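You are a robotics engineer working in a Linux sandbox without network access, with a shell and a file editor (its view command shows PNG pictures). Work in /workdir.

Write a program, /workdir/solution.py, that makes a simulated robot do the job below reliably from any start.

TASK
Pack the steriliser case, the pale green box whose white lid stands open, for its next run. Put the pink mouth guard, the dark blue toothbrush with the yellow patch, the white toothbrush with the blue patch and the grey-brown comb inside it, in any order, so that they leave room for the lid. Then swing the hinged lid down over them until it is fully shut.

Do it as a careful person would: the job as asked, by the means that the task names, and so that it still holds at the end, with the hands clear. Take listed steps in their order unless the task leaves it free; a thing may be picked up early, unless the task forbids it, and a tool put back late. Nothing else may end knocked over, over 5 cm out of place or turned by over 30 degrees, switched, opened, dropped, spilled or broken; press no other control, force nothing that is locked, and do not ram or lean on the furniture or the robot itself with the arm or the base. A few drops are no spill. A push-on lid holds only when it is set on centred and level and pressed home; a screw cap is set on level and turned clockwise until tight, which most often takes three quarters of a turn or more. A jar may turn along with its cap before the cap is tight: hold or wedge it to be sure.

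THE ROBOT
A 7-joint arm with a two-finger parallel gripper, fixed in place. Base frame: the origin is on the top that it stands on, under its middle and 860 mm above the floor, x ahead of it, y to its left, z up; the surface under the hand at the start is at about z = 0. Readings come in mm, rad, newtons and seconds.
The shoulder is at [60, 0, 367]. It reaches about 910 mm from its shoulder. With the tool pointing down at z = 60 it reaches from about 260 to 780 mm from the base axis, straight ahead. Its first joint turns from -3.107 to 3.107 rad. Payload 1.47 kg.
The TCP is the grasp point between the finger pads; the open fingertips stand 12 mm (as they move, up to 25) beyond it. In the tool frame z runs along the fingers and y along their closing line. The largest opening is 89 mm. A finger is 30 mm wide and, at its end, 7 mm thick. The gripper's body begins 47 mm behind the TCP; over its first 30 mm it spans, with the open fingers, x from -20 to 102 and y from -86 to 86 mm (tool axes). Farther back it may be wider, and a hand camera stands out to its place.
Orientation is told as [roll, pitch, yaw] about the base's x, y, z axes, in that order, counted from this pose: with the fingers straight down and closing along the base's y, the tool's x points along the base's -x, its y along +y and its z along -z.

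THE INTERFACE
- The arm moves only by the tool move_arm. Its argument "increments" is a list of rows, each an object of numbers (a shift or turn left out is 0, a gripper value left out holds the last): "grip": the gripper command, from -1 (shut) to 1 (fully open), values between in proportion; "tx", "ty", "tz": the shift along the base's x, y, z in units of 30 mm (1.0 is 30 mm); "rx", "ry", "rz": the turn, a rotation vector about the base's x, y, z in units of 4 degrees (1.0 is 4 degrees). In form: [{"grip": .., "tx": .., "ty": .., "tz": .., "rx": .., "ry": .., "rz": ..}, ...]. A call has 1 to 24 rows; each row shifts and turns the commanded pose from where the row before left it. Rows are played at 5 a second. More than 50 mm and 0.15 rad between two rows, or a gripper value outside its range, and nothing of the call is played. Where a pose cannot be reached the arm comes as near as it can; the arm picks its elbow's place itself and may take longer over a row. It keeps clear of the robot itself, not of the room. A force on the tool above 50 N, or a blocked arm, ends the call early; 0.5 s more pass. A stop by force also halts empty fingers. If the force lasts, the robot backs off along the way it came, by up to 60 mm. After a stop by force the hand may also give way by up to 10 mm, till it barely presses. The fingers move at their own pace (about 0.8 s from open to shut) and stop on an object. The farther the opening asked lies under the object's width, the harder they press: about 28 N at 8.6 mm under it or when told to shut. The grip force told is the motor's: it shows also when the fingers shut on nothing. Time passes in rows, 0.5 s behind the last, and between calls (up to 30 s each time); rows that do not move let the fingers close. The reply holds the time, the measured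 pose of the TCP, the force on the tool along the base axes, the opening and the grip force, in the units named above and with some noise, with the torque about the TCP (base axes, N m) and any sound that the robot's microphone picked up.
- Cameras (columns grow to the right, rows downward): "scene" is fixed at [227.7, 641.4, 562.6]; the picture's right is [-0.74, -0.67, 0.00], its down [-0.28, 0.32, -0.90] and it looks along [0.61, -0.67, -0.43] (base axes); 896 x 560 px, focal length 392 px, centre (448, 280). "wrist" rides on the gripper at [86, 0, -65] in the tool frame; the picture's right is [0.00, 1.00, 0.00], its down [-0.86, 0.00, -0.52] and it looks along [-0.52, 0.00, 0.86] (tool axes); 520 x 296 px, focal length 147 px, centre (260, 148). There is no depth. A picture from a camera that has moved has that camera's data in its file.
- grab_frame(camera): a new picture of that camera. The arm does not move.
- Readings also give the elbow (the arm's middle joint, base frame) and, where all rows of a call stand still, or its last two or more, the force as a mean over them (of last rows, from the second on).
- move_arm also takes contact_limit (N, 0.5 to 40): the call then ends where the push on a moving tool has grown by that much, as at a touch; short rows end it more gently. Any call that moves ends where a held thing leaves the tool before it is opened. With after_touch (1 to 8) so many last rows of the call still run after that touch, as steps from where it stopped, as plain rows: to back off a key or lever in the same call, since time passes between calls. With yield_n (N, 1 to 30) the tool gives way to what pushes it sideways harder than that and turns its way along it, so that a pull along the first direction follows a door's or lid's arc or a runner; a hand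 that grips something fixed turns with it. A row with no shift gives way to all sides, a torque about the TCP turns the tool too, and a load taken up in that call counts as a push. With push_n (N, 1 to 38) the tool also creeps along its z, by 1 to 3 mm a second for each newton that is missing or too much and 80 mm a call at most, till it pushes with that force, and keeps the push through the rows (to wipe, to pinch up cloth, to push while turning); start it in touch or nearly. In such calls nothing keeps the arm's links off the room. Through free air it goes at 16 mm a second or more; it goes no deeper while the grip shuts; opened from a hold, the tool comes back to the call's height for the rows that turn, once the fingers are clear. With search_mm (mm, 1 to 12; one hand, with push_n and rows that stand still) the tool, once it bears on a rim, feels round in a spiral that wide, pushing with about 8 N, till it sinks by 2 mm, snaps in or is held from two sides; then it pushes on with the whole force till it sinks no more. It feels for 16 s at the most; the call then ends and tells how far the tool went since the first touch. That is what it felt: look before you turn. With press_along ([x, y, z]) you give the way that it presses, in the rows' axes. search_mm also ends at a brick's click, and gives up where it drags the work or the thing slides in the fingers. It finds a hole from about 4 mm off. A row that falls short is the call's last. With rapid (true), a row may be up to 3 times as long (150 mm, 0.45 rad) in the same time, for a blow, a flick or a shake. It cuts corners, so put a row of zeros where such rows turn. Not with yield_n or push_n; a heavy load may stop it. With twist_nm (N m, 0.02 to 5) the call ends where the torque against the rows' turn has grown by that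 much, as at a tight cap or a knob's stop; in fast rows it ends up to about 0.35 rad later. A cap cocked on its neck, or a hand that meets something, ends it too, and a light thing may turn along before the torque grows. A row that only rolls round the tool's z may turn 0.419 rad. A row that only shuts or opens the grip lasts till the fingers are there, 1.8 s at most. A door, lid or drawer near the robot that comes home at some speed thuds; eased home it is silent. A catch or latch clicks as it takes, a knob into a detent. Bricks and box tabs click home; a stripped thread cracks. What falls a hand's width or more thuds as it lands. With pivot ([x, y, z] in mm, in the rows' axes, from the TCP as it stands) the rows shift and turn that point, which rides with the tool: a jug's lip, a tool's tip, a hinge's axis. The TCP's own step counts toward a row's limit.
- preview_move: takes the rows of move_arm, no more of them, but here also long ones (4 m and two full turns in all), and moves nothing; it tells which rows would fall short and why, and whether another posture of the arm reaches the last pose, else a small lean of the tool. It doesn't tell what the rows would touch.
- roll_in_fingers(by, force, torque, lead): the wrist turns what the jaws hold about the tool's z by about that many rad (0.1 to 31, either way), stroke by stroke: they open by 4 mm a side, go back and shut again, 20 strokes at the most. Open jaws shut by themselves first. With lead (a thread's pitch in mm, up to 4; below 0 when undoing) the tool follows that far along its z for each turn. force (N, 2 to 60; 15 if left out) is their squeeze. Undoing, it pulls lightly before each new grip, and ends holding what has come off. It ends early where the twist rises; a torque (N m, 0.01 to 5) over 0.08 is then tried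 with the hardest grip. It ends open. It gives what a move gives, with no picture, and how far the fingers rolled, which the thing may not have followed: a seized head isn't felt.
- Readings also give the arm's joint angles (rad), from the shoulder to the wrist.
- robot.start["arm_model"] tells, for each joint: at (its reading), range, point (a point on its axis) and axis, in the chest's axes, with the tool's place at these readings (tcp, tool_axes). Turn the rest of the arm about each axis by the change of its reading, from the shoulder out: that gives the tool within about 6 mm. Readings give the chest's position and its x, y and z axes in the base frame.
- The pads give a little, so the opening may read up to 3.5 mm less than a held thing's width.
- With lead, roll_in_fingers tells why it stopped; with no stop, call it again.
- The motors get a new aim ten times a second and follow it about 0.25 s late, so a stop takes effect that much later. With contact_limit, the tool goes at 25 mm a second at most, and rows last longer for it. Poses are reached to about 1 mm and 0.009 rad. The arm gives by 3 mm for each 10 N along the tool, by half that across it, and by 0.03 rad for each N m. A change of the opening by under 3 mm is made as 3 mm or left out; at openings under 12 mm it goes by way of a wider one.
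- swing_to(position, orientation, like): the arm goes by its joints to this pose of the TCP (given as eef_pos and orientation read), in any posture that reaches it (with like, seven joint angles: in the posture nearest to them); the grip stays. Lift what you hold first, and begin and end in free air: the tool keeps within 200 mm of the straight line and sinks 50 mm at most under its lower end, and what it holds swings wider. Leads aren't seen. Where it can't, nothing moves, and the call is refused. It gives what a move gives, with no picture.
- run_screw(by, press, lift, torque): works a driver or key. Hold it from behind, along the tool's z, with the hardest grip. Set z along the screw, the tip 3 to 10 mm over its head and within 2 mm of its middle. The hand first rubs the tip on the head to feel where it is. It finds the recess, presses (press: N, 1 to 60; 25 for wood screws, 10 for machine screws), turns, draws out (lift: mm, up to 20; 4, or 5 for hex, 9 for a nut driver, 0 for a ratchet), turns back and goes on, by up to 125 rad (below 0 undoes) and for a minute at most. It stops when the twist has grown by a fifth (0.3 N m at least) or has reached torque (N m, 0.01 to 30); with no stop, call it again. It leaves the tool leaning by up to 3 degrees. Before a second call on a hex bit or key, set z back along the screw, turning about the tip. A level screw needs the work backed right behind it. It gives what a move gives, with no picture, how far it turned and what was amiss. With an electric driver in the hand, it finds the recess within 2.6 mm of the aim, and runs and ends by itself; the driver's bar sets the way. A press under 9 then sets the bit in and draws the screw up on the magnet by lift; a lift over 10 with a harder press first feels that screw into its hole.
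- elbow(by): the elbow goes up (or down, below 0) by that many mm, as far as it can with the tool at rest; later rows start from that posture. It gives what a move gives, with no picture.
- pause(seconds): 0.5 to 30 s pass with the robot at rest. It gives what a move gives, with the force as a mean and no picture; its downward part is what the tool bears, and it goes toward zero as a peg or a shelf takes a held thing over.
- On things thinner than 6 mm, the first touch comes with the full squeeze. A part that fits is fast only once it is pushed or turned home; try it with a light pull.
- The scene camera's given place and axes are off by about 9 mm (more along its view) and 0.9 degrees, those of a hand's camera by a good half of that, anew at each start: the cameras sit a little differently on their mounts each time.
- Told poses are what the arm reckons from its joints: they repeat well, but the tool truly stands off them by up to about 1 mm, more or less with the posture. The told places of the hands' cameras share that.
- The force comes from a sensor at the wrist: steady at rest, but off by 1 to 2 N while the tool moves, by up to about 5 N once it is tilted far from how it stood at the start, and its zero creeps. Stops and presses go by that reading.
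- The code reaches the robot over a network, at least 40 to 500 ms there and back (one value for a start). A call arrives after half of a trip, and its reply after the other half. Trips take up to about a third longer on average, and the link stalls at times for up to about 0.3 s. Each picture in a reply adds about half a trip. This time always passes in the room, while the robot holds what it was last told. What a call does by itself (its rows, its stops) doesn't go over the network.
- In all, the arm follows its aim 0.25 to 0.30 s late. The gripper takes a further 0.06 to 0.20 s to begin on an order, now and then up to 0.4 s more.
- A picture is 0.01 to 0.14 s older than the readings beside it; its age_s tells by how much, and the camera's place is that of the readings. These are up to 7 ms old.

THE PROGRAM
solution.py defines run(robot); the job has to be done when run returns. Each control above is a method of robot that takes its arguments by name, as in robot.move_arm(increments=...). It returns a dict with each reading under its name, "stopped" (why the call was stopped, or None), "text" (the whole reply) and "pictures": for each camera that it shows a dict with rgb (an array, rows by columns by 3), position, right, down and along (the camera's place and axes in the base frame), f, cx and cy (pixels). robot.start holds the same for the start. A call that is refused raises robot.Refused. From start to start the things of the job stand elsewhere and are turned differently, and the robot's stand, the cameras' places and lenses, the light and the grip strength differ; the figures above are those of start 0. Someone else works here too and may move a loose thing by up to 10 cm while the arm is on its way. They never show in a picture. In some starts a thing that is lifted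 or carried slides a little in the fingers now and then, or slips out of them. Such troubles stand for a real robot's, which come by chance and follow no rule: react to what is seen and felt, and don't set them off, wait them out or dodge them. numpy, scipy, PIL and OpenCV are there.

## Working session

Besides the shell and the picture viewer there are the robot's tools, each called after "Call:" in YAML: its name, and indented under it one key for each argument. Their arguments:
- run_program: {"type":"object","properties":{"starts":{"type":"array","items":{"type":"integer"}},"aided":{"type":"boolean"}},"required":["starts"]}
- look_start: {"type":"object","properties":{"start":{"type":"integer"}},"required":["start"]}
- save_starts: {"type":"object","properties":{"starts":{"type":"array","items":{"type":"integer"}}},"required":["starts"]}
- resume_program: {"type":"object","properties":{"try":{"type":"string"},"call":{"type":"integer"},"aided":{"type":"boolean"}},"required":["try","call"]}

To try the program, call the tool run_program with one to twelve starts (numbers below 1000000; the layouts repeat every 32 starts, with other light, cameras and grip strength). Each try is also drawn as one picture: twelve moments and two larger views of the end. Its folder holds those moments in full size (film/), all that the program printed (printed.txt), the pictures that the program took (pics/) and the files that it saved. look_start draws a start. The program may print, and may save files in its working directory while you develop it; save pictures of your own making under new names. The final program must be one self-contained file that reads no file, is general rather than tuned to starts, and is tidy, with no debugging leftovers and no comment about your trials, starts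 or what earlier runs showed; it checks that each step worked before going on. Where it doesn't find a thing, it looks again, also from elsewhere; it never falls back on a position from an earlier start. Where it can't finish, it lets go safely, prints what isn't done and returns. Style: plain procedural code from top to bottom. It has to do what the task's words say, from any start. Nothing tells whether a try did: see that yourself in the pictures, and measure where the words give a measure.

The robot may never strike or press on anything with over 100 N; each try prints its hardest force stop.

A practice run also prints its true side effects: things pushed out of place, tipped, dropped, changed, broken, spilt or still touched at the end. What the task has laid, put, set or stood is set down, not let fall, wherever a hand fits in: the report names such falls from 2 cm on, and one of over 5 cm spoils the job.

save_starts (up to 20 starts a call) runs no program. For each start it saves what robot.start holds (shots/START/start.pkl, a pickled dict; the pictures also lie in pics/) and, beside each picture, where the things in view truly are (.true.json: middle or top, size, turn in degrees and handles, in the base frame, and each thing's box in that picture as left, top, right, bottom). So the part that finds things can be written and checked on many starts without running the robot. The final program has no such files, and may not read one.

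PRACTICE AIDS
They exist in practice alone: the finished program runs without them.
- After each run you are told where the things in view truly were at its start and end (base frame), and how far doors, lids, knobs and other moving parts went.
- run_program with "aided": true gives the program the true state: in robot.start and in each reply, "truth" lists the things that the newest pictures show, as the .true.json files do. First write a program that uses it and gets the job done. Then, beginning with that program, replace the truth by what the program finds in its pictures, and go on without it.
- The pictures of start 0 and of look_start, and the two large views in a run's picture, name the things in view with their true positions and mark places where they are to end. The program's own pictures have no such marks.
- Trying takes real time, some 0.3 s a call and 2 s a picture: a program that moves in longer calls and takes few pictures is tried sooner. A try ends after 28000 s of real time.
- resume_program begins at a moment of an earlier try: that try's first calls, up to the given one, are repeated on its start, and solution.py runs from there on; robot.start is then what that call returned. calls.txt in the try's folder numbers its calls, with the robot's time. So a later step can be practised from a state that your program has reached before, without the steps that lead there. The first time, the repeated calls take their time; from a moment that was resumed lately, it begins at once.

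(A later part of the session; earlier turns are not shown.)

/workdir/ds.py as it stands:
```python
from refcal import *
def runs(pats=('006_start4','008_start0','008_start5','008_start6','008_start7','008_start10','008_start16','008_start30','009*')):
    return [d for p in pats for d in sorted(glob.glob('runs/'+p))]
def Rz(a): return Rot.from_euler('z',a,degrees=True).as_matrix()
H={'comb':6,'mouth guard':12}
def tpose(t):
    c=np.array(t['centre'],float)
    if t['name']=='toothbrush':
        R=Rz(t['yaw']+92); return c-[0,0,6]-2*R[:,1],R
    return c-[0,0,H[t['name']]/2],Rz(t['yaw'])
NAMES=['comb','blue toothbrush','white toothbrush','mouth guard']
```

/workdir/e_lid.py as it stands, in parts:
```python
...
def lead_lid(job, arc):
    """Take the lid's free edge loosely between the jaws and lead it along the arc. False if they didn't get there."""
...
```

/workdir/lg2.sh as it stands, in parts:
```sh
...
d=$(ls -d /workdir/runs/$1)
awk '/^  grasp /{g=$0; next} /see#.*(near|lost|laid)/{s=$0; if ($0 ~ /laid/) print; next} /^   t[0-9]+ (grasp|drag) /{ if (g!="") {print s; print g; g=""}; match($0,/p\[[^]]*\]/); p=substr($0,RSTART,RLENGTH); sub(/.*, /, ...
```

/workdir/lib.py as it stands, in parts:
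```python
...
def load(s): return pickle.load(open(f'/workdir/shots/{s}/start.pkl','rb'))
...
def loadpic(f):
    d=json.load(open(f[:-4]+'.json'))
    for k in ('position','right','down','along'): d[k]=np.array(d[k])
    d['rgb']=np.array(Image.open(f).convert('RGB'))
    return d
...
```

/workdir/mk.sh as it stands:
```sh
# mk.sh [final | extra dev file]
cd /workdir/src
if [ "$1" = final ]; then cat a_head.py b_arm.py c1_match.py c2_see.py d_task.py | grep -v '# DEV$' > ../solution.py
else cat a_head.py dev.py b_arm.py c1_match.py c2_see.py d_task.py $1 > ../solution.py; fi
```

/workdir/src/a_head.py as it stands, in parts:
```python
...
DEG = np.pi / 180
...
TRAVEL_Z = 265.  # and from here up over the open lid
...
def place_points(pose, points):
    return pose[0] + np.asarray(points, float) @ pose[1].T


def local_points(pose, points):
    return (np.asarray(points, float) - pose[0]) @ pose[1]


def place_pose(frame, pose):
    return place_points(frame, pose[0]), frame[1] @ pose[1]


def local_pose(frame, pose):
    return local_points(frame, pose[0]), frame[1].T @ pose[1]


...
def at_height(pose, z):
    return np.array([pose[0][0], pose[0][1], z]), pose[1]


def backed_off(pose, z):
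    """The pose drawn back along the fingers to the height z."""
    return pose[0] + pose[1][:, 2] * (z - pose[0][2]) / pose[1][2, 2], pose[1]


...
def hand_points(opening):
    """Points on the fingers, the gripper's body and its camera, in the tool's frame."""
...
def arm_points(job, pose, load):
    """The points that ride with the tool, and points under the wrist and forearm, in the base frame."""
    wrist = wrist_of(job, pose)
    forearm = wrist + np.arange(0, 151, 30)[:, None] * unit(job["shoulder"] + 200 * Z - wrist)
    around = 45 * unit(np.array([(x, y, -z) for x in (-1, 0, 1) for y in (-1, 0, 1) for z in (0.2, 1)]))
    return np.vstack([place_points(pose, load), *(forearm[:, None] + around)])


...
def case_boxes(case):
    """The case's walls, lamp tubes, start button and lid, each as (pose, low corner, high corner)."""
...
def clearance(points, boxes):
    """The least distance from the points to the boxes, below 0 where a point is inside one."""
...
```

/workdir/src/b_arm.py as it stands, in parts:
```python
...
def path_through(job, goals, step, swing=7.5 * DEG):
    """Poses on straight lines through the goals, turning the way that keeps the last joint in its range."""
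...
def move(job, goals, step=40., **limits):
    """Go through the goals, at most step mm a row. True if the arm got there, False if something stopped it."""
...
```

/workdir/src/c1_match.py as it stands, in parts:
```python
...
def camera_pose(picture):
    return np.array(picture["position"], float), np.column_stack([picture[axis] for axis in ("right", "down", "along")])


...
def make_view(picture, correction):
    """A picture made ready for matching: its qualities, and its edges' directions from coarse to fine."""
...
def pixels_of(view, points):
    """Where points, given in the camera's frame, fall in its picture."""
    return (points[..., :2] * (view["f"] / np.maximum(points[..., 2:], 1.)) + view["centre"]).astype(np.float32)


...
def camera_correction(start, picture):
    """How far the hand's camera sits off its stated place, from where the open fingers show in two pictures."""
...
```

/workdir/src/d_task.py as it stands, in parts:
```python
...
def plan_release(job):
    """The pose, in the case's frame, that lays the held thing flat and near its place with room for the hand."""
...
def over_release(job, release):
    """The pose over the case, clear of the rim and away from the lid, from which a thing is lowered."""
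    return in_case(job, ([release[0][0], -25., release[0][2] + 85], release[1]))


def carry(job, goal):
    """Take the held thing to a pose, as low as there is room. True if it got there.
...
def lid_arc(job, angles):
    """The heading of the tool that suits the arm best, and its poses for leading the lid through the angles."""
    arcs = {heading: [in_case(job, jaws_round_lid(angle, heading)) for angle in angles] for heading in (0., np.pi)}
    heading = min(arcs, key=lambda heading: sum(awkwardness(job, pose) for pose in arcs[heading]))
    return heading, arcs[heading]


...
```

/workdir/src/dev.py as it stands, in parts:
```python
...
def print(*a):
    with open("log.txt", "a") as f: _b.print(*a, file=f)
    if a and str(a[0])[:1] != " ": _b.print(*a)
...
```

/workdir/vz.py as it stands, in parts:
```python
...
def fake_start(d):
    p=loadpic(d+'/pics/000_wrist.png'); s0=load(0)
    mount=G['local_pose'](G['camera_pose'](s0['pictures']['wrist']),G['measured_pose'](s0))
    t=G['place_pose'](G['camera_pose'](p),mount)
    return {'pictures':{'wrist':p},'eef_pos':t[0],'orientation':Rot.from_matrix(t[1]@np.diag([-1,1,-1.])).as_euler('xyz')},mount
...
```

```bash
cd /workdir; cat > src/x_lid.py <<'EOF'


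_pack, _done = pack, []
def pack(job, name):
    k = int(abs(job["robot"].start["eef_pos"][0]) * 10)
    if not _done and name == ("mouth guard", "blue toothbrush", "mouth guard", "comb")[k % 4]:
        _done.append(name)
        goal = (80, 70, 88)[k % 3]
        job["stage"] = "nudge"
        lead_lid(job, lid_arc(job, np.linspace(job["case"]["lid"] - 8 * DEG, np.arccos(np.cos(goal * DEG) + 43 / 143), 16))[1])
        move(job, [at_height(job["aim"], TRAVEL_Z)], 15.)
        print("  DROP nudged lid to", goal, "before", name)
    return _pack(job, name)
EOF
sh mk.sh && timeout 570 ./py mock.py $(seq 0 23) 2>&1 | grep -v 'packed and its lid is shut' | paste - - | cut -c1-150
```

```text
0 sim 316 cpu 20 calls 113 looks 20	  grasp mouth guard ([3.0, -8.0], 60, 0, 0, 0, 'push', 0, 143) -5.8 twist 9
1 sim 295 cpu 22 calls 112 looks 20	  grasp mouth guard ([3.0, -8.0], 60, 3, 24, 0, 'push', 0, 15) 11.2 twist 121
2 sim 303 cpu 20 calls 112 looks 21	  grasp mouth guard ([-3.0, -8.0], 120, 0, 0, 0, 'push', 0, 124) -5.6 twist 25
3 sim 292 cpu 19 calls 108 looks 19	  grasp mouth guard ([-3.0, -8.0], 120, 0, 0, 0, 'push', 0, 31) -5.8 twist 9
4 sim 290 cpu 22 calls 108 looks 19	  grasp mouth guard ([0.0, -21.0], 90, 3, 0, 0, 'push', 0, 55) -2.1 twist 36
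5 sim 326 cpu 19 calls 116 looks 22	  grasp mouth guard ([3.0, -8.0], 60, 3, 0, 0, 'push', 0, 52) -5.8 twist -12
6 sim 295 cpu 20 calls 111 looks 20	  grasp mouth guard ([-21.0, -12.0], 75, 0, 0, -12, 'push', 0, 21) 24.3 twist -87
7 sim 283 cpu 19 calls 106 looks 19	  grasp mouth guard ([0.0, -21.0], 90, 3, -8, 0, 'push', 0, 22) 5.1 twist 8
8 sim 289 cpu 19 calls 107 looks 19	  grasp mouth guard ([3.0, -8.0], 60, 3, 0, 0, 'push', 0, 144) -5.6 twist 25
9 sim 279 cpu 18 calls 106 looks 19	  grasp mouth guard ([-3.0, -8.0], 120, 3, 0, 0, 'push', 0, 62) -5.0 twist -60
10 sim 268 cpu 25 calls 108 looks 20	  grasp mouth guard ([3.0, -8.0], 60, 0, 8, 0, 'push', 0, 13) -0.8 twist -26
11 sim 320 cpu 18 calls 112 looks 20	  grasp mouth guard ([3.0, -8.0], 60, 0, -8, 0, 'push', 0, 78) 2.0 twist 6
12 sim 296 cpu 20 calls 111 looks 20	  grasp mouth guard ([-1.0, -14.0], 105, 3, 0, 0, 'push', 0, 8) 1.2 twist 70
13 sim 295 cpu 18 calls 108 looks 19	  grasp mouth guard ([-3.0, -8.0], 120, 3, -8, 0, 'push', 0, 70) 2.9 twist -31
14 sim 275 cpu 18 calls 107 looks 19	  grasp mouth guard ([-3.0, -8.0], 120, 3, 0, 0, 'push', 0, 112) -5.7 twist 15
15 sim 299 cpu 18 calls 108 looks 19	  grasp mouth guard ([3.0, -8.0], 60, 3, -8, 0, 'push', 0, 78) 4.4 twist 19
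16 sim 297 cpu 17 calls 112 looks 20	  grasp mouth guard ([-3.0, -8.0], 120, 3, 0, 0, 'push', 0, 71) -5.7 twist -14
17 sim 268 cpu 19 calls 107 looks 20	  grasp mouth guard ([3.0, -8.0], 60, 0, 0, 0, 'push', 0, 39) -4.3 twist 98
18 sim 303 cpu 18 calls 110 looks 19	  grasp mouth guard ([-3.0, -8.0], 120, 3, -8, 0, 'push', 0, 75) 3.3 twist 3
19 sim 295 cpu 18 calls 108 looks 19	  grasp mouth guard ([3.0, -8.0], 60, 3, 0, 0, 'push', 0, 31) -5.7 twist -19
20 sim 309 cpu 18 calls 110 looks 20	  grasp mouth guard ([3.0, -8.0], 60, 3, -8, 0, 'push', 0, 11) 2.8 twist -20
21 sim 286 cpu 18 calls 107 looks 19	  grasp mouth guard ([3.0, -8.0], 60, 0, 0, 0, 'push', 0, 14) -4.4 twist 90
22 sim 282 cpu 18 calls 106 looks 19	  grasp mouth guard ([-3.0, -8.0], 120, 3, 0, 0, 'push', 0, 16) -5.7 twist 15
23 sim 294 cpu 19 calls 109 looks 20	  grasp mouth guard ([3.0, -8.0], 60, 0, 0, 0, 'push', 0, 58) -1.9 twist 71
```

```bash
cd /workdir && timeout 570 ./py mock.py $(seq 24 31) 2>&1 | grep -v 'packed and its lid is shut' | paste - - | cut -c1-150; sh mk.sh x_lid.py
```

```text
24 sim 281 cpu 20 calls 108 looks 20	  grasp mouth guard ([-3.0, -8.0], 120, 3, -8, 0, 'push', 0, 15) 3.2 twist -71
25 sim 319 cpu 20 calls 113 looks 20	  grasp mouth guard ([21.0, -12.0], 105, 0, 32, 0, 'push', 0, 24) 13.7 twist 122
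26 sim 306 cpu 25 calls 116 looks 22	  grasp mouth guard ([-3.0, -8.0], 120, 0, 8, 0, 'push', 0, 68) 1.1 twist 134
27 sim 291 cpu 21 calls 113 looks 22	  grasp mouth guard ([21.0, -12.0], 105, 3, 0, -3, 'push', 0, 11) 6.6 twist -86
28 sim 286 cpu 19 calls 107 looks 19	  grasp mouth guard ([3.0, -8.0], 60, 0, 0, 0, 'push', 0, 195) -5.5 twist 27
29 sim 290 cpu 19 calls 108 looks 19	  grasp mouth guard ([3.0, -8.0], 60, 3, -8, 0, 'push', 0, 17) 3.7 twist -15
30 sim 270 cpu 23 calls 107 looks 19	  grasp mouth guard ([-21.0, -12.0], 75, 3, -8, 0, 'push', 0, 17) 9.7 twist 18
31 sim 272 cpu 26 calls 106 looks 19	  grasp mouth guard ([-3.0, -8.0], 120, 0, 16, 0, 'push', 0, 17) 5.9 twist 135
```

Call:
run_program:
  starts: [3,10,20,21,27,30]
  aided: true

```text
start 3: the program ran to its end; ended at 387 s after 152 calls; force stops 0; side effects: none; picture: runs/031_start3/film.png
truly, at the start (base frame, mm): mouth guard middle [252.0, 179.0, 6.0], turned -67.0 degrees; UV steriliser middle [491.0, 138.0, 35.0], turned 129.0 degrees; toothbrush middle [383.0, 314.0, 6.0], turned -47.0 degrees; toothbrush middle [315.0, 334.0, 6.0], turned -47.0 degrees; comb middle [130.0, 310.0, 3.0], turned -132.0 degrees; UV steriliser lid middle [427.0, 86.0, 145.0], turned to 100.1 degrees (shut 0.0, open 105.0)
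truly, at the end (base frame, mm): UV steriliser middle [491.0, 138.0, 35.0], turned 129.0 degrees; UV steriliser lid middle [496.0, 142.0, 76.0], turned to -0.0 degrees (shut 0.0, open 105.0); UV steriliser cord middle [513.0, 31.0, 21.0]; brass hoop middle [629.0, 233.0, 3.0], turned -135.0 degrees; gold ring middle [573.0, 304.0, 3.0], turned -135.0 degrees; ultrasonic bath start button middle [741.0, 270.0, 55.0], slid to -0.0 (shut 0.0, open 3.0); UV steriliser plug middle [615.0, -49.0, 22.0], turned -133.0 degrees; silver bangle middle [679.0, 325.0, 4.0], turned -135.0 degrees; red gel nail stand middle [339.0, 14.0, 13.0], turned -135.0 degrees; ultrasonic bath lid middle [829.0, 231.0, 114.0], turned to -0.0 degrees (shut 0.0, open 105.0); ultrasonic bath middle [826.0, 234.0, 55.0], turned -135.0 degrees; water jug middle [643.0, 474.0, 73.0], turned 115.0 degrees; nail lamp start button middle [438.0, -184.0, 94.0], slid to -0.0 (shut 0.0, open 3.0); nail lamp middle [437.0, -182.0, 46.0], turned -135.0 degrees; teal gel nail stand middle [233.0, -21.0, 13.0], turned -135.0 degrees; ultrasonic bath plug middle [929.0, 61.0, 130.0], turned -135.0 degrees
truly, parts that move: UV steriliser lid turns from 0 (shut) to 105 (open) degrees: 100.1 at the start, -0 to 100.3 on the way, -0 at the end; UV steriliser start button slides from 0 (shut) to 3 (open) mm: -0 at the start, -0 to -0 on the way, -0 at the end; ultrasonic bath start button slides from 0 (shut) to 3 (open) mm: -0 at the start, -0 to -0 on the way, -0 at the end; nail lamp start button slides from 0 (shut) to 3 (open) mm: -0 at the start, -0 to -0 on the way, -0 at the end; ultrasonic bath lid turns from 0 (shut) to 105 (open) degrees: -0 at the start, -0 to -0 on the way, -0 at the end
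The case is packed and its lid is shut.

start 10: the program ran to its end; ended at 364 s after 169 calls; force stops 0; side effects: none; picture: runs/031_start10/film.png
truly, at the start (base frame, mm): mouth guard middle [236.0, 219.0, 6.0], turned -36.0 degrees; UV steriliser middle [409.0, 192.0, 35.0], turned -127.0 degrees; toothbrush middle [383.0, 314.0, 6.0], turned -47.0 degrees; toothbrush middle [315.0, 334.0, 6.0], turned -47.0 degrees; comb middle [426.0, 515.0, 3.0], turned 88.0 degrees; UV steriliser lid middle [474.0, 142.0, 145.0], turned to 100.0 degrees (shut 0.0, open 105.0); UV steriliser start button middle [328.0, 197.0, 35.0], slid to -0.0 (shut 0.0, open 3.0); water jug middle [643.0, 474.0, 73.0], turned 115.0 degrees; gold ring middle [573.0, 304.0, 3.0], turned -135.0 degrees
truly, at the end (base frame, mm): UV steriliser middle [412.0, 190.0, 35.0], turned -128.0 degrees; UV steriliser lid middle [407.0, 194.0, 76.0], turned to -0.0 degrees (shut 0.0, open 105.0); UV steriliser start button middle [332.0, 195.0, 35.0], slid to -0.0 (shut 0.0, open 3.0); UV steriliser cord middle [476.0, 119.0, 45.0]; UV steriliser plug middle [477.0, 81.0, 21.0], turned -136.0 degrees; red gel nail stand middle [339.0, 14.0, 13.0], turned -135.0 degrees; gold ring middle [573.0, 304.0, 3.0], turned -135.0 degrees; brass hoop middle [629.0, 233.0, 3.0], turned -135.0 degrees; teal gel nail stand middle [233.0, -21.0, 13.0], turned -135.0 degrees; silver bangle middle [679.0, 325.0, 4.0], turned -135.0 degrees; water jug middle [643.0, 474.0, 73.0], turned 115.0 degrees; ultrasonic bath start button middle [741.0, 270.0, 55.0], slid to -0.0 (shut 0.0, open 3.0)
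truly, parts that move: UV steriliser lid turns from 0 (shut) to 105 (open) degrees: 100 at the start, -0 to 101.9 on the way, -0 at the end; UV steriliser start button slides from 0 (shut) to 3 (open) mm: -0 at the start, -0 to -0 on the way, -0 at the end; ultrasonic bath start button slides from 0 (shut) to 3 (open) mm: -0 at the start, -0 to -0 on the way, -0 at the end; nail lamp start button slides from 0 (shut) to 3 (open) mm: -0 at the start, -0 to -0 on the way, -0 at the end; ultrasonic bath lid turns from 0 (shut) to 105 (open) degrees: -0 at the start, -0 to -0 on the way, -0 at the end
The case is packed and its lid is shut.

start 20: the program ran to its end; ended at 396 s after 165 calls; force stops 0; side effects: none; picture: runs/031_start20/film.png
truly, at the start (base frame, mm): mouth guard middle [136.0, 260.0, 6.0], turned 175.0 degrees; UV steriliser middle [475.0, 88.0, 35.0], turned -113.0 degrees; toothbrush middle [348.0, 278.0, 6.0], turned -47.0 degrees; toothbrush middle [280.0, 299.0, 6.0], turned -47.0 degrees; comb middle [389.0, 512.0, 3.0], turned 175.0 degrees; UV steriliser lid middle [551.0, 55.0, 145.0], turned to 100.0 degrees (shut 0.0, open 105.0); nail lamp start button middle [403.0, -219.0, 94.0], slid to -0.0 (shut 0.0, open 3.0); nail lamp middle [402.0, -218.0, 46.0], turned -135.0 degrees; nail lamp plug middle [491.0, -378.0, 130.0], turned -135.0 degrees; UV steriliser plug middle [580.0, -85.0, 22.0], turned -135.0 degrees; UV steriliser cord middle [542.0, -1.0, 16.0]; UV steriliser start button middle [396.0, 73.0, 35.0], slid to -0.0 (shut 0.0, open 3.0); red gel nail stand middle [304.0, -21.0, 13.0], turned -135.0 degrees; nail lamp cord middle [475.0, -338.0, 29.0]; nail polish bottle middle [205.0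, -177.0, 36.0], turned -135.0 degrees; teal gel nail stand middle [198.0, -57.0, 13.0], turned -135.0 degrees
truly, at the end (base frame, mm): UV steriliser middle [478.0, 87.0, 35.0], turned -114.0 degrees; UV steriliser lid middle [472.0, 90.0, 76.0], turned to -0.0 degrees (shut 0.0, open 105.0); UV steriliser start button middle [398.0, 73.0, 35.0], slid to -0.0 (shut 0.0, open 3.0); UV steriliser cord middle [543.0, -2.0, 16.0]; red gel nail stand middle [304.0, -21.0, 13.0], turned -135.0 degrees; brass hoop middle [594.0, 198.0, 3.0], turned -135.0 degrees; gold ring middle [537.0, 269.0, 3.0], turned -135.0 degrees; UV steriliser plug middle [580.0, -85.0, 22.0], turned -135.0 degrees; ultrasonic bath start button middle [706.0, 235.0, 55.0], slid to -0.0 (shut 0.0, open 3.0); nail lamp start button middle [403.0, -219.0, 94.0], slid to -0.0 (shut 0.0, open 3.0); silver bangle middle [643.0, 290.0, 4.0], turned -135.0 degrees; teal gel nail stand middle [198.0, -57.0, 13.0], turned -135.0 degrees; nail lamp middle [402.0, -218.0, 46.0], turned -135.0 degrees; ultrasonic bath lid middle [794.0, 196.0, 114.0], turned to -0.0 degrees (shut 0.0, open 105.0); water jug middle [608.0, 439.0, 73.0], turned 115.0 degrees; ultrasonic bath middle [791.0, 199.0, 55.0], turned -135.0 degrees
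truly, parts that move: UV steriliser lid turns from 0 (shut) to 105 (open) degrees: 100 at the start, -0 to 100.6 on the way, -0 at the end; nail lamp start button slides from 0 (shut) to 3 (open) mm: -0 at the start, -0 to -0 on the way, -0 at the end; UV steriliser start button slides from 0 (shut) to 3 (open) mm: -0 at the start, -0 to -0 on the way, -0 at the end; ultrasonic bath start button slides from 0 (shut) to 3 (open) mm: -0 at the start, -0 to -0 on the way, -0 at the end; ultrasonic bath lid turns from 0 (shut) to 105 (open) degrees: -0 at the start, -0 to -0 on the way, -0 at the end
The case is packed and its lid is shut.

start 21: the program ran to its end; ended at 330 s after 184 calls; force stops 0; side effects: uv box was pushed out of place; picture: runs/031_start21/film.png
truly, at the start (base frame, mm): mouth guard middle [526.0, 236.0, 6.0], turned 56.0 degrees; UV steriliser middle [542.0, 90.0, 35.0], turned -135.0 degrees; toothbrush middle [383.0, 314.0, 6.0], turned -47.0 degrees; toothbrush middle [315.0, 334.0, 6.0], turned -47.0 degrees; comb middle [157.0, 318.0, 3.0], turned 111.0 degrees; UV steriliser lid middle [601.0, 31.0, 145.0], turned to 100.1 degrees (shut 0.0, open 105.0)
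truly, at the end (base frame, mm): mouth guard middle [460.0, 132.0, 6.0], turned -85.0 degrees; UV steriliser middle [584.0, 45.0, 35.0], turned -135.0 degrees; toothbrush middle [599.0, 28.0, 24.0], turned -47.0 degrees; toothbrush middle [574.0, 56.0, 29.0], turned -48.0 degrees; comb middle [580.0, 49.0, 21.0], turned 45.0 degrees; UV steriliser lid middle [601.0, 28.0, 132.0], turned to 51.4 degrees (shut 0.0, open 105.0); red gel nail stand middle [339.0, 14.0, 13.0], turned -135.0 degrees; teal gel nail stand middle [233.0, -21.0, 13.0], turned -135.0 degrees; UV steriliser start button middle [505.0, 60.0, 35.0], slid to -0.0 (shut 0.0, open 3.0); gold ring middle [573.0, 304.0, 3.0], turned -135.0 degrees; nail polish bottle middle [184.0, -113.0, 36.0], turned -115.0 degrees; nail polish bottle middle [240.0, -141.0, 36.0], turned -135.0 degrees; brass hoop middle [629.0, 233.0, 3.0], turned -135.0 degrees; nail lamp start button middle [438.0, -184.0, 94.0], slid to -0.0 (shut 0.0, open 3.0)
truly, parts that move: UV steriliser lid turns from 0 (shut) to 105 (open) degrees: 100.1 at the start, 51.4 to 102.5 on the way, 51.4 at the end; UV steriliser start button slides from 0 (shut) to 3 (open) mm: -0 at the start, -0 to -0 on the way, -0 at the end; ultrasonic bath start button slides from 0 (shut) to 3 (open) mm: -0 at the start, -0 to -0 on the way, -0 at the end; nail lamp start button slides from 0 (shut) to 3 (open) mm: -0 at the start, -0 to -0 on the way, -0 at the end; ultrasonic bath lid turns from 0 (shut) to 105 (open) degrees: -0 at the start, -0 to -0 on the way, -0 at the end; wax warmer dial turns from 0 (shut) to 240 (open) degrees: 0 at the start, 0 to 0 on the way, 0 at the end; battery charger switch turns from 0 (shut) to 20 (open) degrees: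 0 at the start, 0 to 0 on the way, 0 at the end
The mouth guard slipped out of the fingers.
Stopped: the open case doesn't show from anywhere
Not done: the mouth guard is not in the case.
Not done: the lid is not shut.

start 27: the program ran to its end; ended at 355 s after 204 calls; force stops 0; side effects: none; picture: runs/031_start27/film.png
truly, at the start (base frame, mm): mouth guard middle [106.0, 288.0, 6.0], turned 67.0 degrees; UV steriliser middle [479.0, 134.0, 35.0], turned -129.0 degrees; toothbrush middle [383.0, 314.0, 6.0], turned -47.0 degrees; toothbrush middle [315.0, 334.0, 6.0], turned -47.0 degrees; comb middle [441.0, 596.0, 3.0], turned 122.0 degrees; UV steriliser lid middle [544.0, 83.0, 145.0], turned to 100.1 degrees (shut 0.0, open 105.0); water jug middle [643.0, 474.0, 73.0], turned 115.0 degrees; UV steriliser start button middle [399.0, 141.0, 35.0], slid to -0.0 (shut 0.0, open 3.0)
truly, at the end (base frame, mm): mouth guard middle [107.0, 287.0, 6.0], turned 68.0 degrees; UV steriliser middle [479.0, 134.0, 35.0], turned -129.0 degrees; toothbrush middle [495.0, 128.0, 24.0], turned -41.0 degrees; toothbrush middle [468.0, 145.0, 30.0], turned -42.0 degrees; comb middle [470.0, 144.0, 21.0], turned 51.0 degrees; UV steriliser lid middle [510.0, 110.0, 141.0], turned to 65.3 degrees (shut 0.0, open 105.0); UV steriliser start button middle [399.0, 141.0, 35.0], slid to -0.0 (shut 0.0, open 3.0); teal gel nail stand middle [233.0, -21.0, 13.0], turned -135.0 degrees; red gel nail stand middle [339.0, 14.0, 13.0], turned -135.0 degrees
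truly, parts that move: UV steriliser lid turns from 0 (shut) to 105 (open) degrees: 100.1 at the start, 60.2 to 100.2 on the way, 65.3 at the end; UV steriliser start button slides from 0 (shut) to 3 (open) mm: -0 at the start, -0 to -0 on the way, -0 at the end; ultrasonic bath start button slides from 0 (shut) to 3 (open) mm: -0 at the start, -0 to -0 on the way, -0 at the end; nail lamp start button slides from 0 (shut) to 3 (open) mm: -0 at the start, -0 to -0 on the way, -0 at the end; ultrasonic bath lid turns from 0 (shut) to 105 (open) degrees: -0 at the start, -0 to -0 on the way, -0 at the end; wax warmer dial turns from 0 (shut) to 240 (open) degrees: 0 at the start, 0 to 0 on the way, 0 at the end; battery charger switch turns from 0 (shut) to 20 (open) degrees: 0 at the start, 0 to 0 on the way, 0 at the end; charger contact spring slides from 0 (shut) to 5 (open) mm: -0 at the start, -0 to -0 on the way, -0 at the end
Stopped: the open case doesn't show from anywhere
Not done: the mouth guard is not in the case.
Not done: the lid is not shut.

start 30: the program ran to its end; ended at 323 s after 158 calls; force stops 0; side effects: none; picture: runs/031_start30/film.png
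truly, at the start (base frame, mm): mouth guard middle [128.0, -168.0, 6.0], turned 51.0 degrees; UV steriliser middle [177.0, -438.0, 35.0], turned 113.0 degrees; toothbrush middle [314.0, -383.0, 6.0], turned -137.0 degrees; toothbrush middle [334.0, -315.0, 6.0], turned -137.0 degrees; comb middle [475.0, -322.0, 3.0], turned 33.0 degrees; UV steriliser lid middle [101.0, -471.0, 145.0], turned to 100.1 degrees (shut 0.0, open 105.0); gold ring middle [304.0, -573.0, 3.0], turned 135.0 degrees
truly, at the end (base frame, mm): UV steriliser middle [176.0, -440.0, 35.0], turned 113.0 degrees; UV steriliser lid middle [182.0, -437.0, 76.0], turned to -0.0 degrees (shut 0.0, open 105.0); gold ring middle [304.0, -573.0, 3.0], turned 135.0 degrees; UV steriliser cord middle [38.0, -520.0, 16.0]; brass hoop middle [233.0, -629.0, 3.0], turned 135.0 degrees; red gel nail stand middle [14.0, -339.0, 13.0], turned 135.0 degrees; silver bangle middle [325.0, -679.0, 4.0], turned 135.0 degrees; water jug middle [474.0, -643.0, 73.0], turned 25.0 degrees; teal gel nail stand middle [-21.0, -233.0, 13.0], turned 135.0 degrees; UV steriliser plug middle [-50.0, -615.0, 22.0], turned 136.0 degrees; ultrasonic bath lid middle [231.0, -829.0, 114.0], turned to -0.0 degrees (shut 0.0, open 105.0); nail lamp start button middle [-184.0, -438.0, 94.0], slid to -0.0 (shut 0.0, open 3.0)
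truly, parts that move: UV steriliser lid turns from 0 (shut) to 105 (open) degrees: 100.1 at the start, -0 to 100.2 on the way, -0 at the end; ultrasonic bath start button slides from 0 (shut) to 3 (open) mm: -0 at the start, -0 to -0 on the way, -0 at the end; nail lamp start button slides from 0 (shut) to 3 (open) mm: -0 at the start, -0 to -0 on the way, -0 at the end; ultrasonic bath lid turns from 0 (shut) to 105 (open) degrees: -0 at the start, -0 to -0 on the way, -0 at the end; UV steriliser start button slides from 0 (shut) to 3 (open) mm: -0 at the start, -0 to -0 on the way, -0 at the end; wax warmer dial turns from 0 (shut) to 240 (open) degrees: 0 at the start, 0 to 0 on the way, 0 at the end
The case is packed and its lid is shut.
```

```bash
cd /workdir; for s in 21 27; do echo "== $s"; sed -n '/DROP nudged/,$p' runs/031_start$s/log.txt | sed 's/ q\[[^]]*\]//; s/mouth guard/guard/; s/, /,/g' | grep -v ' t[0-9]* \(hover\|near\|grasp\|survey\|lost\) ' | cut -c1-135 | head -36; done; for s in 3 10 20 30; do echo "== $s"; sed -n '/DROP nudged/,$p' runs/031_start$s/log.txt | sed 's/ q\[[^]]*\]//; s/, /,/g' | grep 'DROP\|case: \|carry.*TOUCH\|lower.*STOP\|height' | cut -c1-120 | head -5; done
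```

```text
== 21
  DROP nudged lid to 70 before guard
  grasp guard ([3.0,-8.0],60,0,0,0,'push',0,12) 1.5 twist 85
  see#15 hover: guard 0.31 [528,235,6] [55,0,0] err [1,-2,0] t0
  grasp guard ([3.0,-8.0],60,0,0,0,'push',0,12) -4.5 twist 88
  see#16 near: guard 0.28 [526,239,6] [54,0,0] err [2,2,0] t0
  grasp guard ([3.0,-8.0],60,0,0,0,'push',0,16) -4.5 twist 87
  release guard (-105,0,0,[20.0,7.0,38.0],11,19,6)
  way [[534.0,237.0,125.0],[510.0,95.0,125.0],[510.0,95.0,125.0],[510.0,95.0,124.0]]
   t256 carry guard p[534,236,125] e0.6 w58.5 F[0.3,-0.6,0.1]  
   t262 carry guard p[510,96,125] e1.1 w58.5 F[-1.5,0.2,2.9]  
  see#17 carry: guard 0.00 [501,98,110] [60,0,-1] err [3,4,1] t1
  case check 0.26 5.0
  release guard (-105,0,0,[20.0,9.0,38.0],9,19,6)
   t267 lower guard p[510,95,124] e61.7 w58.5 F[-0.5,0.3,1.9]  TOUCH
  height 85.6
   t269 lower guard p[509,94,123] e0.8 w58.5 F[-0.2,-0.5,-0.1]  
   t273 case p[534,100,266] e0.9 w58.5 F[-0.3,-0.5,-0.2]  
  see#18 case: case 0.34 [562,70,1] [225.3,-0.2,0.2,64.5] err [-2,-34,1] 13.1
   t274 case p[504,71,265] e1.0 w58.5 F[0.1,-0.6,0.1]  
  see#19 case: case 0.34 [561,67,0] [224.4,-0.0,0.1,63.7] err [1,-32,0] 12.3
   t276 case p[562,128,265] e0.7 w58.5 F[0.0,-0.5,-0.1]  
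  see#20 case: case 0.32 [150,-507,1] [67.5,-0.4,0.1,104.0] err [-676,189,6] 52.6
   preview refused the rows must be a list of 1 to 24 entries
  see#21 survey: case 0.46 [584,45,1] [45.1,0.0,0.8,103.7] err [0,-1,1] 52.3
   t282 case p[594,34,266] e0.8 w58.5 F[-0.3,-0.2,-0.6]  
  see#22 case: case 0.29 [137,-497,3] [62.5,1.6,-0.1,93.6] err [-686,147,-16] 42.2
   t284 case p[622,64,266] e0.4 w58.5 F[0.0,-0.7,-0.1]  
  see#23 case: case 0.33 [119,-488,0] [52.2,0.1,0.3,102.0] err [-706,41,-1] 50.6
   t286 case p[564,7,266] e0.8 w58.5 F[0.1,-0.5,-0.2]  
  see#24 case: case 0.30 [42,-497,0] [278.5,0.1,-0.1,95.8] err [456,-615,0] 44.4
  see#25 survey: case 0.31 [129,-382,1] [519.6,-0.0,0.9,103.5] err [277,558,-8] 52.1
  see#26 survey: case 0.35 [669,-13,9] [224.3,-0.9,8.1,104.3] err [-21,96,-4] 52.9
  see#27 survey: case 0.31 [284,-178,0] [372.0,0.0,0.0,94.0] err [-339,-156,0] 42.6
  see#28 survey: case 0.42 [580,52,1] [411.4,0.4,0.4,95.8] err [3,8,1] 44.4
  see#29 survey: case 0.35 [272,-370,1] [271.3,0.0,-1.2,105.0] err [408,-320,-5] 53.6
  see#30 survey: case 0.42 [582,37,4] [225.2,-0.9,2.0,105.0] err [7,3,3] 53.6
== 27
  DROP nudged lid to 70 before guard
  grasp guard ([21.0,-12.0],105,3,0,0,'push',0,11) 9.8 twist -79
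  see#16 hover: guard 0.37 [106,290,6] [70,0,0] err [1,1,0] t0
  grasp guard ([21.0,-12.0],105,3,0,0,'push',0,10) 4.3 twist -84
  see#17 near: guard 0.21 [103,287,6] [71,0,0] err [-2,3,0] t0
  grasp guard ([21.0,-12.0],105,3,0,-3,'push',0,13) 6.4 twist -83
  release guard (-90,0,0,[42.0,-18.0,47.0],16,19,8)
  way [[122.0,313.0,190.0],[430.0,121.0,190.0],[430.0,121.0,190.0],[430.0,120.0,132.0]]
   t249 carry guard p[414,130,190] e0.4 w14.5 F[0.1,0.0,-0.5]  
   t250 carry guard p[430,121,190] e0.5 w14.5 F[-0.2,-0.1,0.1]  
   t253 carry guard p[430,121,132] e0.8 w14.5 F[0.0,0.2,-0.3]  
  see#18 carry: guard 0.00 [458,121,111] [-144,-3,1] err [-2,6,0] t2
  case check 0.33 6.4
  release guard (-90,0,0,[43.0,-21.0,47.0],13,19,8)
   t258 lower guard p[431,119,123] e41.9 w14.5 F[-0.6,0.0,0.1]  TOUCH
  height 75.8
   t260 lower guard p[430,118,132] e1.1 w14.5 F[0.1,0.1,-0.2]  
   t264 case p[468,143,266] e1.0 w14.5 F[-0.1,0.1,-0.3]  
  see#19 case: case 0.44 [480,135,3] [230.4,-0.4,2.2,67.4] err [-1,-1,3] 2.1
   t266 case p[442,113,266] e0.2 w14.5 F[-0.1,0.1,-0.5]  
  see#20 case: case 0.40 [477,137,0] [411.4,0.0,-0.0,50.6] err [1,3,0] -14.7
   t268 case p[493,175,266] e0.4 w14.5 F[-0.1,0.0,-0.3]  
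  see#21 case: case 0.45 [478,136,1] [230.7,0.0,1.4,66.9] err [-1,-3,1] 1.6
   preview refused the rows must be a list of 1 to 24 entries
  see#22 survey: case 0.29 [868,256,4] [409.1,2.1,0.0,104.6] err [348,-214,17] 39.3
  see#23 survey: case 0.44 [471,143,2] [231.5,0.5,-1.4,92.9] err [-2,-11,2] 27.6
   t280 case p[466,145,268] e1.8 w14.5 F[0.1,0.1,-0.4]  
  see#24 case: case 0.41 [478,137,2] [229.7,0.8,-0.3,64.7] err [-1,-2,2] -0.6
   t283 case p[442,112,267] e0.5 w14.5 F[0.1,0.3,-0.3]  
  see#25 case: case 0.39 [479,137,2] [231.6,-1.2,-0.2,65.3] err [-3,-2,2] -0.0
   t285 case p[491,176,268] e0.7 w14.5 F[-0.2,0.1,-0.3]  
  see#26 case: case 0.44 [477,136,0] [231.0,0.0,-0.1,65.6] err [-1,-3,0] 0.3
  see#27 survey: case 0.35 [200,-305,1] [288.7,0.1,1.2,90.6] err [327,-406,11] 25.3
  see#28 survey: case 0.31 [140,-247,1] [258.1,-0.3,-0.0,103.3] err [442,-253,-2] 38.0
  see#29 survey: case 0.38 [478,144,2] [410.9,-0.0,1.9,99.1] err [7,6,2] 33.8
  see#30 survey: case 0.46 [478,136,2] [51.8,0.6,1.4,99.0] err [2,2,2] 33.7
== 3
  DROP nudged lid to 80 before mouth guard
  height 18.4
  see#18 case: case 0.66 [492,138,1] [488.4,0.5,-0.0,88.2] err [0,-1,1] -0.7
  see#19 case: case 0.67 [492,138,1] [488.5,0.4,-0.0,88.3] err [0,-1,1] -0.6
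== 10
  DROP nudged lid to 88 before blue toothbrush
  height 2.7
  see#13 case: case 0.65 [411,190,1] [232.2,0.0,0.9,88.0] err [1,0,1] 0.9
  see#14 case: case 0.68 [410,190,1] [232.2,-0.2,0.2,102.7] err [1,0,1] 0.9
  height 4.6
== 20
  DROP nudged lid to 80 before mouth guard
  height 17.1
  see#21 case: case 0.68 [476,89,1] [246.2,0.0,0.9,84.9] err [-1,0,1] 0.3
  see#22 case: case 0.67 [476,89,0] [246.0,0.0,0.2,84.4] err [-2,0,0] -0.2
== 30
  DROP nudged lid to 70 before comb
  height 0.2
  see#5 case: case 0.58 [176,-439,2] [112.4,0.1,2.3,89.2] err [-1,0,2] 1.8
  see#6 case: case 0.61 [179,-438,1] [112.8,-0.2,0.2,100.8] err [0,-2,1] 0.8
  height -1.4
```

```bash
cd /workdir && cat > t_140b.py <<'EOF'
from vz import *
import pickle
G = {}
exec(''.join(open(f'old/src7/{p}.py').read() for p in ('a_head', 'b_arm', 'c1_match', 'c2_see', 'd_task')), G)
import vz; vz.G.update(G); globals().update({k: v for k, v in G.items() if k[0] != '_'})
d = 'runs/029_start140'; job = pickle.load(open('v/job140.pkl', 'rb'))
st, mount = fake_start(d); c = camera_correction(st, loadpic(d + '/pics/005_wrist.png'))[1]
ims = []
for n in (121, 125, 134, 183):
    p = loadpic(d + '/pics/%03d_wrist.png' % n); v = make_view(p, c); im = cv2.resize(p['rgb'], None, fx=1.5, fy=1.5)
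    for a, col in ((105, (0, 255, 0)), (80, (255, 0, 0))):
        box = case_boxes(dict(job['case'], lid=a * DEG))[-1]
        P = np.vstack([np.linspace((115, 0, 3), (115, -143, 3), 30), np.linspace((115, -143, 3), (-115, -143, 3), 50)])
        P = local_points(v['pose'], place_points(box[0], P))
        for u in pixels_of(v, P[P[:, 2] > 10]): cv2.circle(im, tuple(int(x) for x in u * 1.5), 2, col, -1)
    ims.append(im)
    if n == 134: near = place_pose(camera_pose(p), mount)
cv2.imwrite('v/m.jpg', np.vstack([np.hstack(ims[:2]), np.hstack(ims[2:])])[..., ::-1])
near = near[0], Rot.from_matrix(near[1]).as_matrix()
name = 'mouth guard'; grasp = backed_off(near, near[0][2] - 30)
job['held'] = dict(name=name, pose=local_pose(grasp, job['seen'][name]), width=58, lowest=125., blocked=[]); job['aim'] = backed_off(grasp, grasp[0][2] + 40)
job['seen'][name] = place_pose(job['aim'], job['held']['pose'])
G['can_follow'] = lambda *a: True
def mv(job, goals, *a, **k): print('step to', local_points(job['case']['pose'], goals[-1][0]).round()); job['aim'] = goals[-1]
def tr(job, way, step):
    for pose in path_through(job, way, 25.):
        P = arm_points(job, pose, hand_points(58)); loc = local_pose(job['case']['pose'], pose)
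        print(loc[0].round(), round(np.arctan2(loc[1][1, 0], loc[1][0, 0]) / DEG), [round(clearance(P, case_boxes(dict(job['case'], lid=a * DEG))[-1:])) for a in (111, 105)])
    return True
G['move'], G['travel'] = mv, tr
for i in range(3):
    if carry(job, over_release(job, plan_release(job))): break
EOF
./py t_140b.py
```

```text
  release mouth guard (-120, 0, 0, [28.0, 3.0, 39.0], 9, 11, 6)
  way None
step to [187. 121.  61.]
  release mouth guard (-120, 0, 0, [28.0, 3.0, 39.0], 9, 11, 6)
  way [[250.0, 189.0, 125.0], [462.0, 148.0, 125.0], [462.0, 148.0, 125.0], [462.0, 148.0, 124.0]]
[187. 121.  61.] 180 [-3, 7]
[187. 121.  82.] 180 [-3, 1]
[187. 121. 104.] 180 [-2, -2]
[187. 121. 125.] 180 [1, -3]
[169. 105. 125.] -173 [-3, -2]
[152.  89. 125.] -167 [6, 1]
[134.  72. 125.] -160 [-2, -3]
[116.  56. 125.] -153 [-3, -3]
[ 99.  40. 125.] -147 [-3, -3]
[ 81.  24. 125.] -140 [13, 2]
[ 63.   7. 125.] -133 [33, 22]
[ 46.  -9. 125.] -127 [50, 43]
[ 28. -25. 125.] -120 [68, 65]
[ 28. -25. 124.] -120 [67, 65]
```

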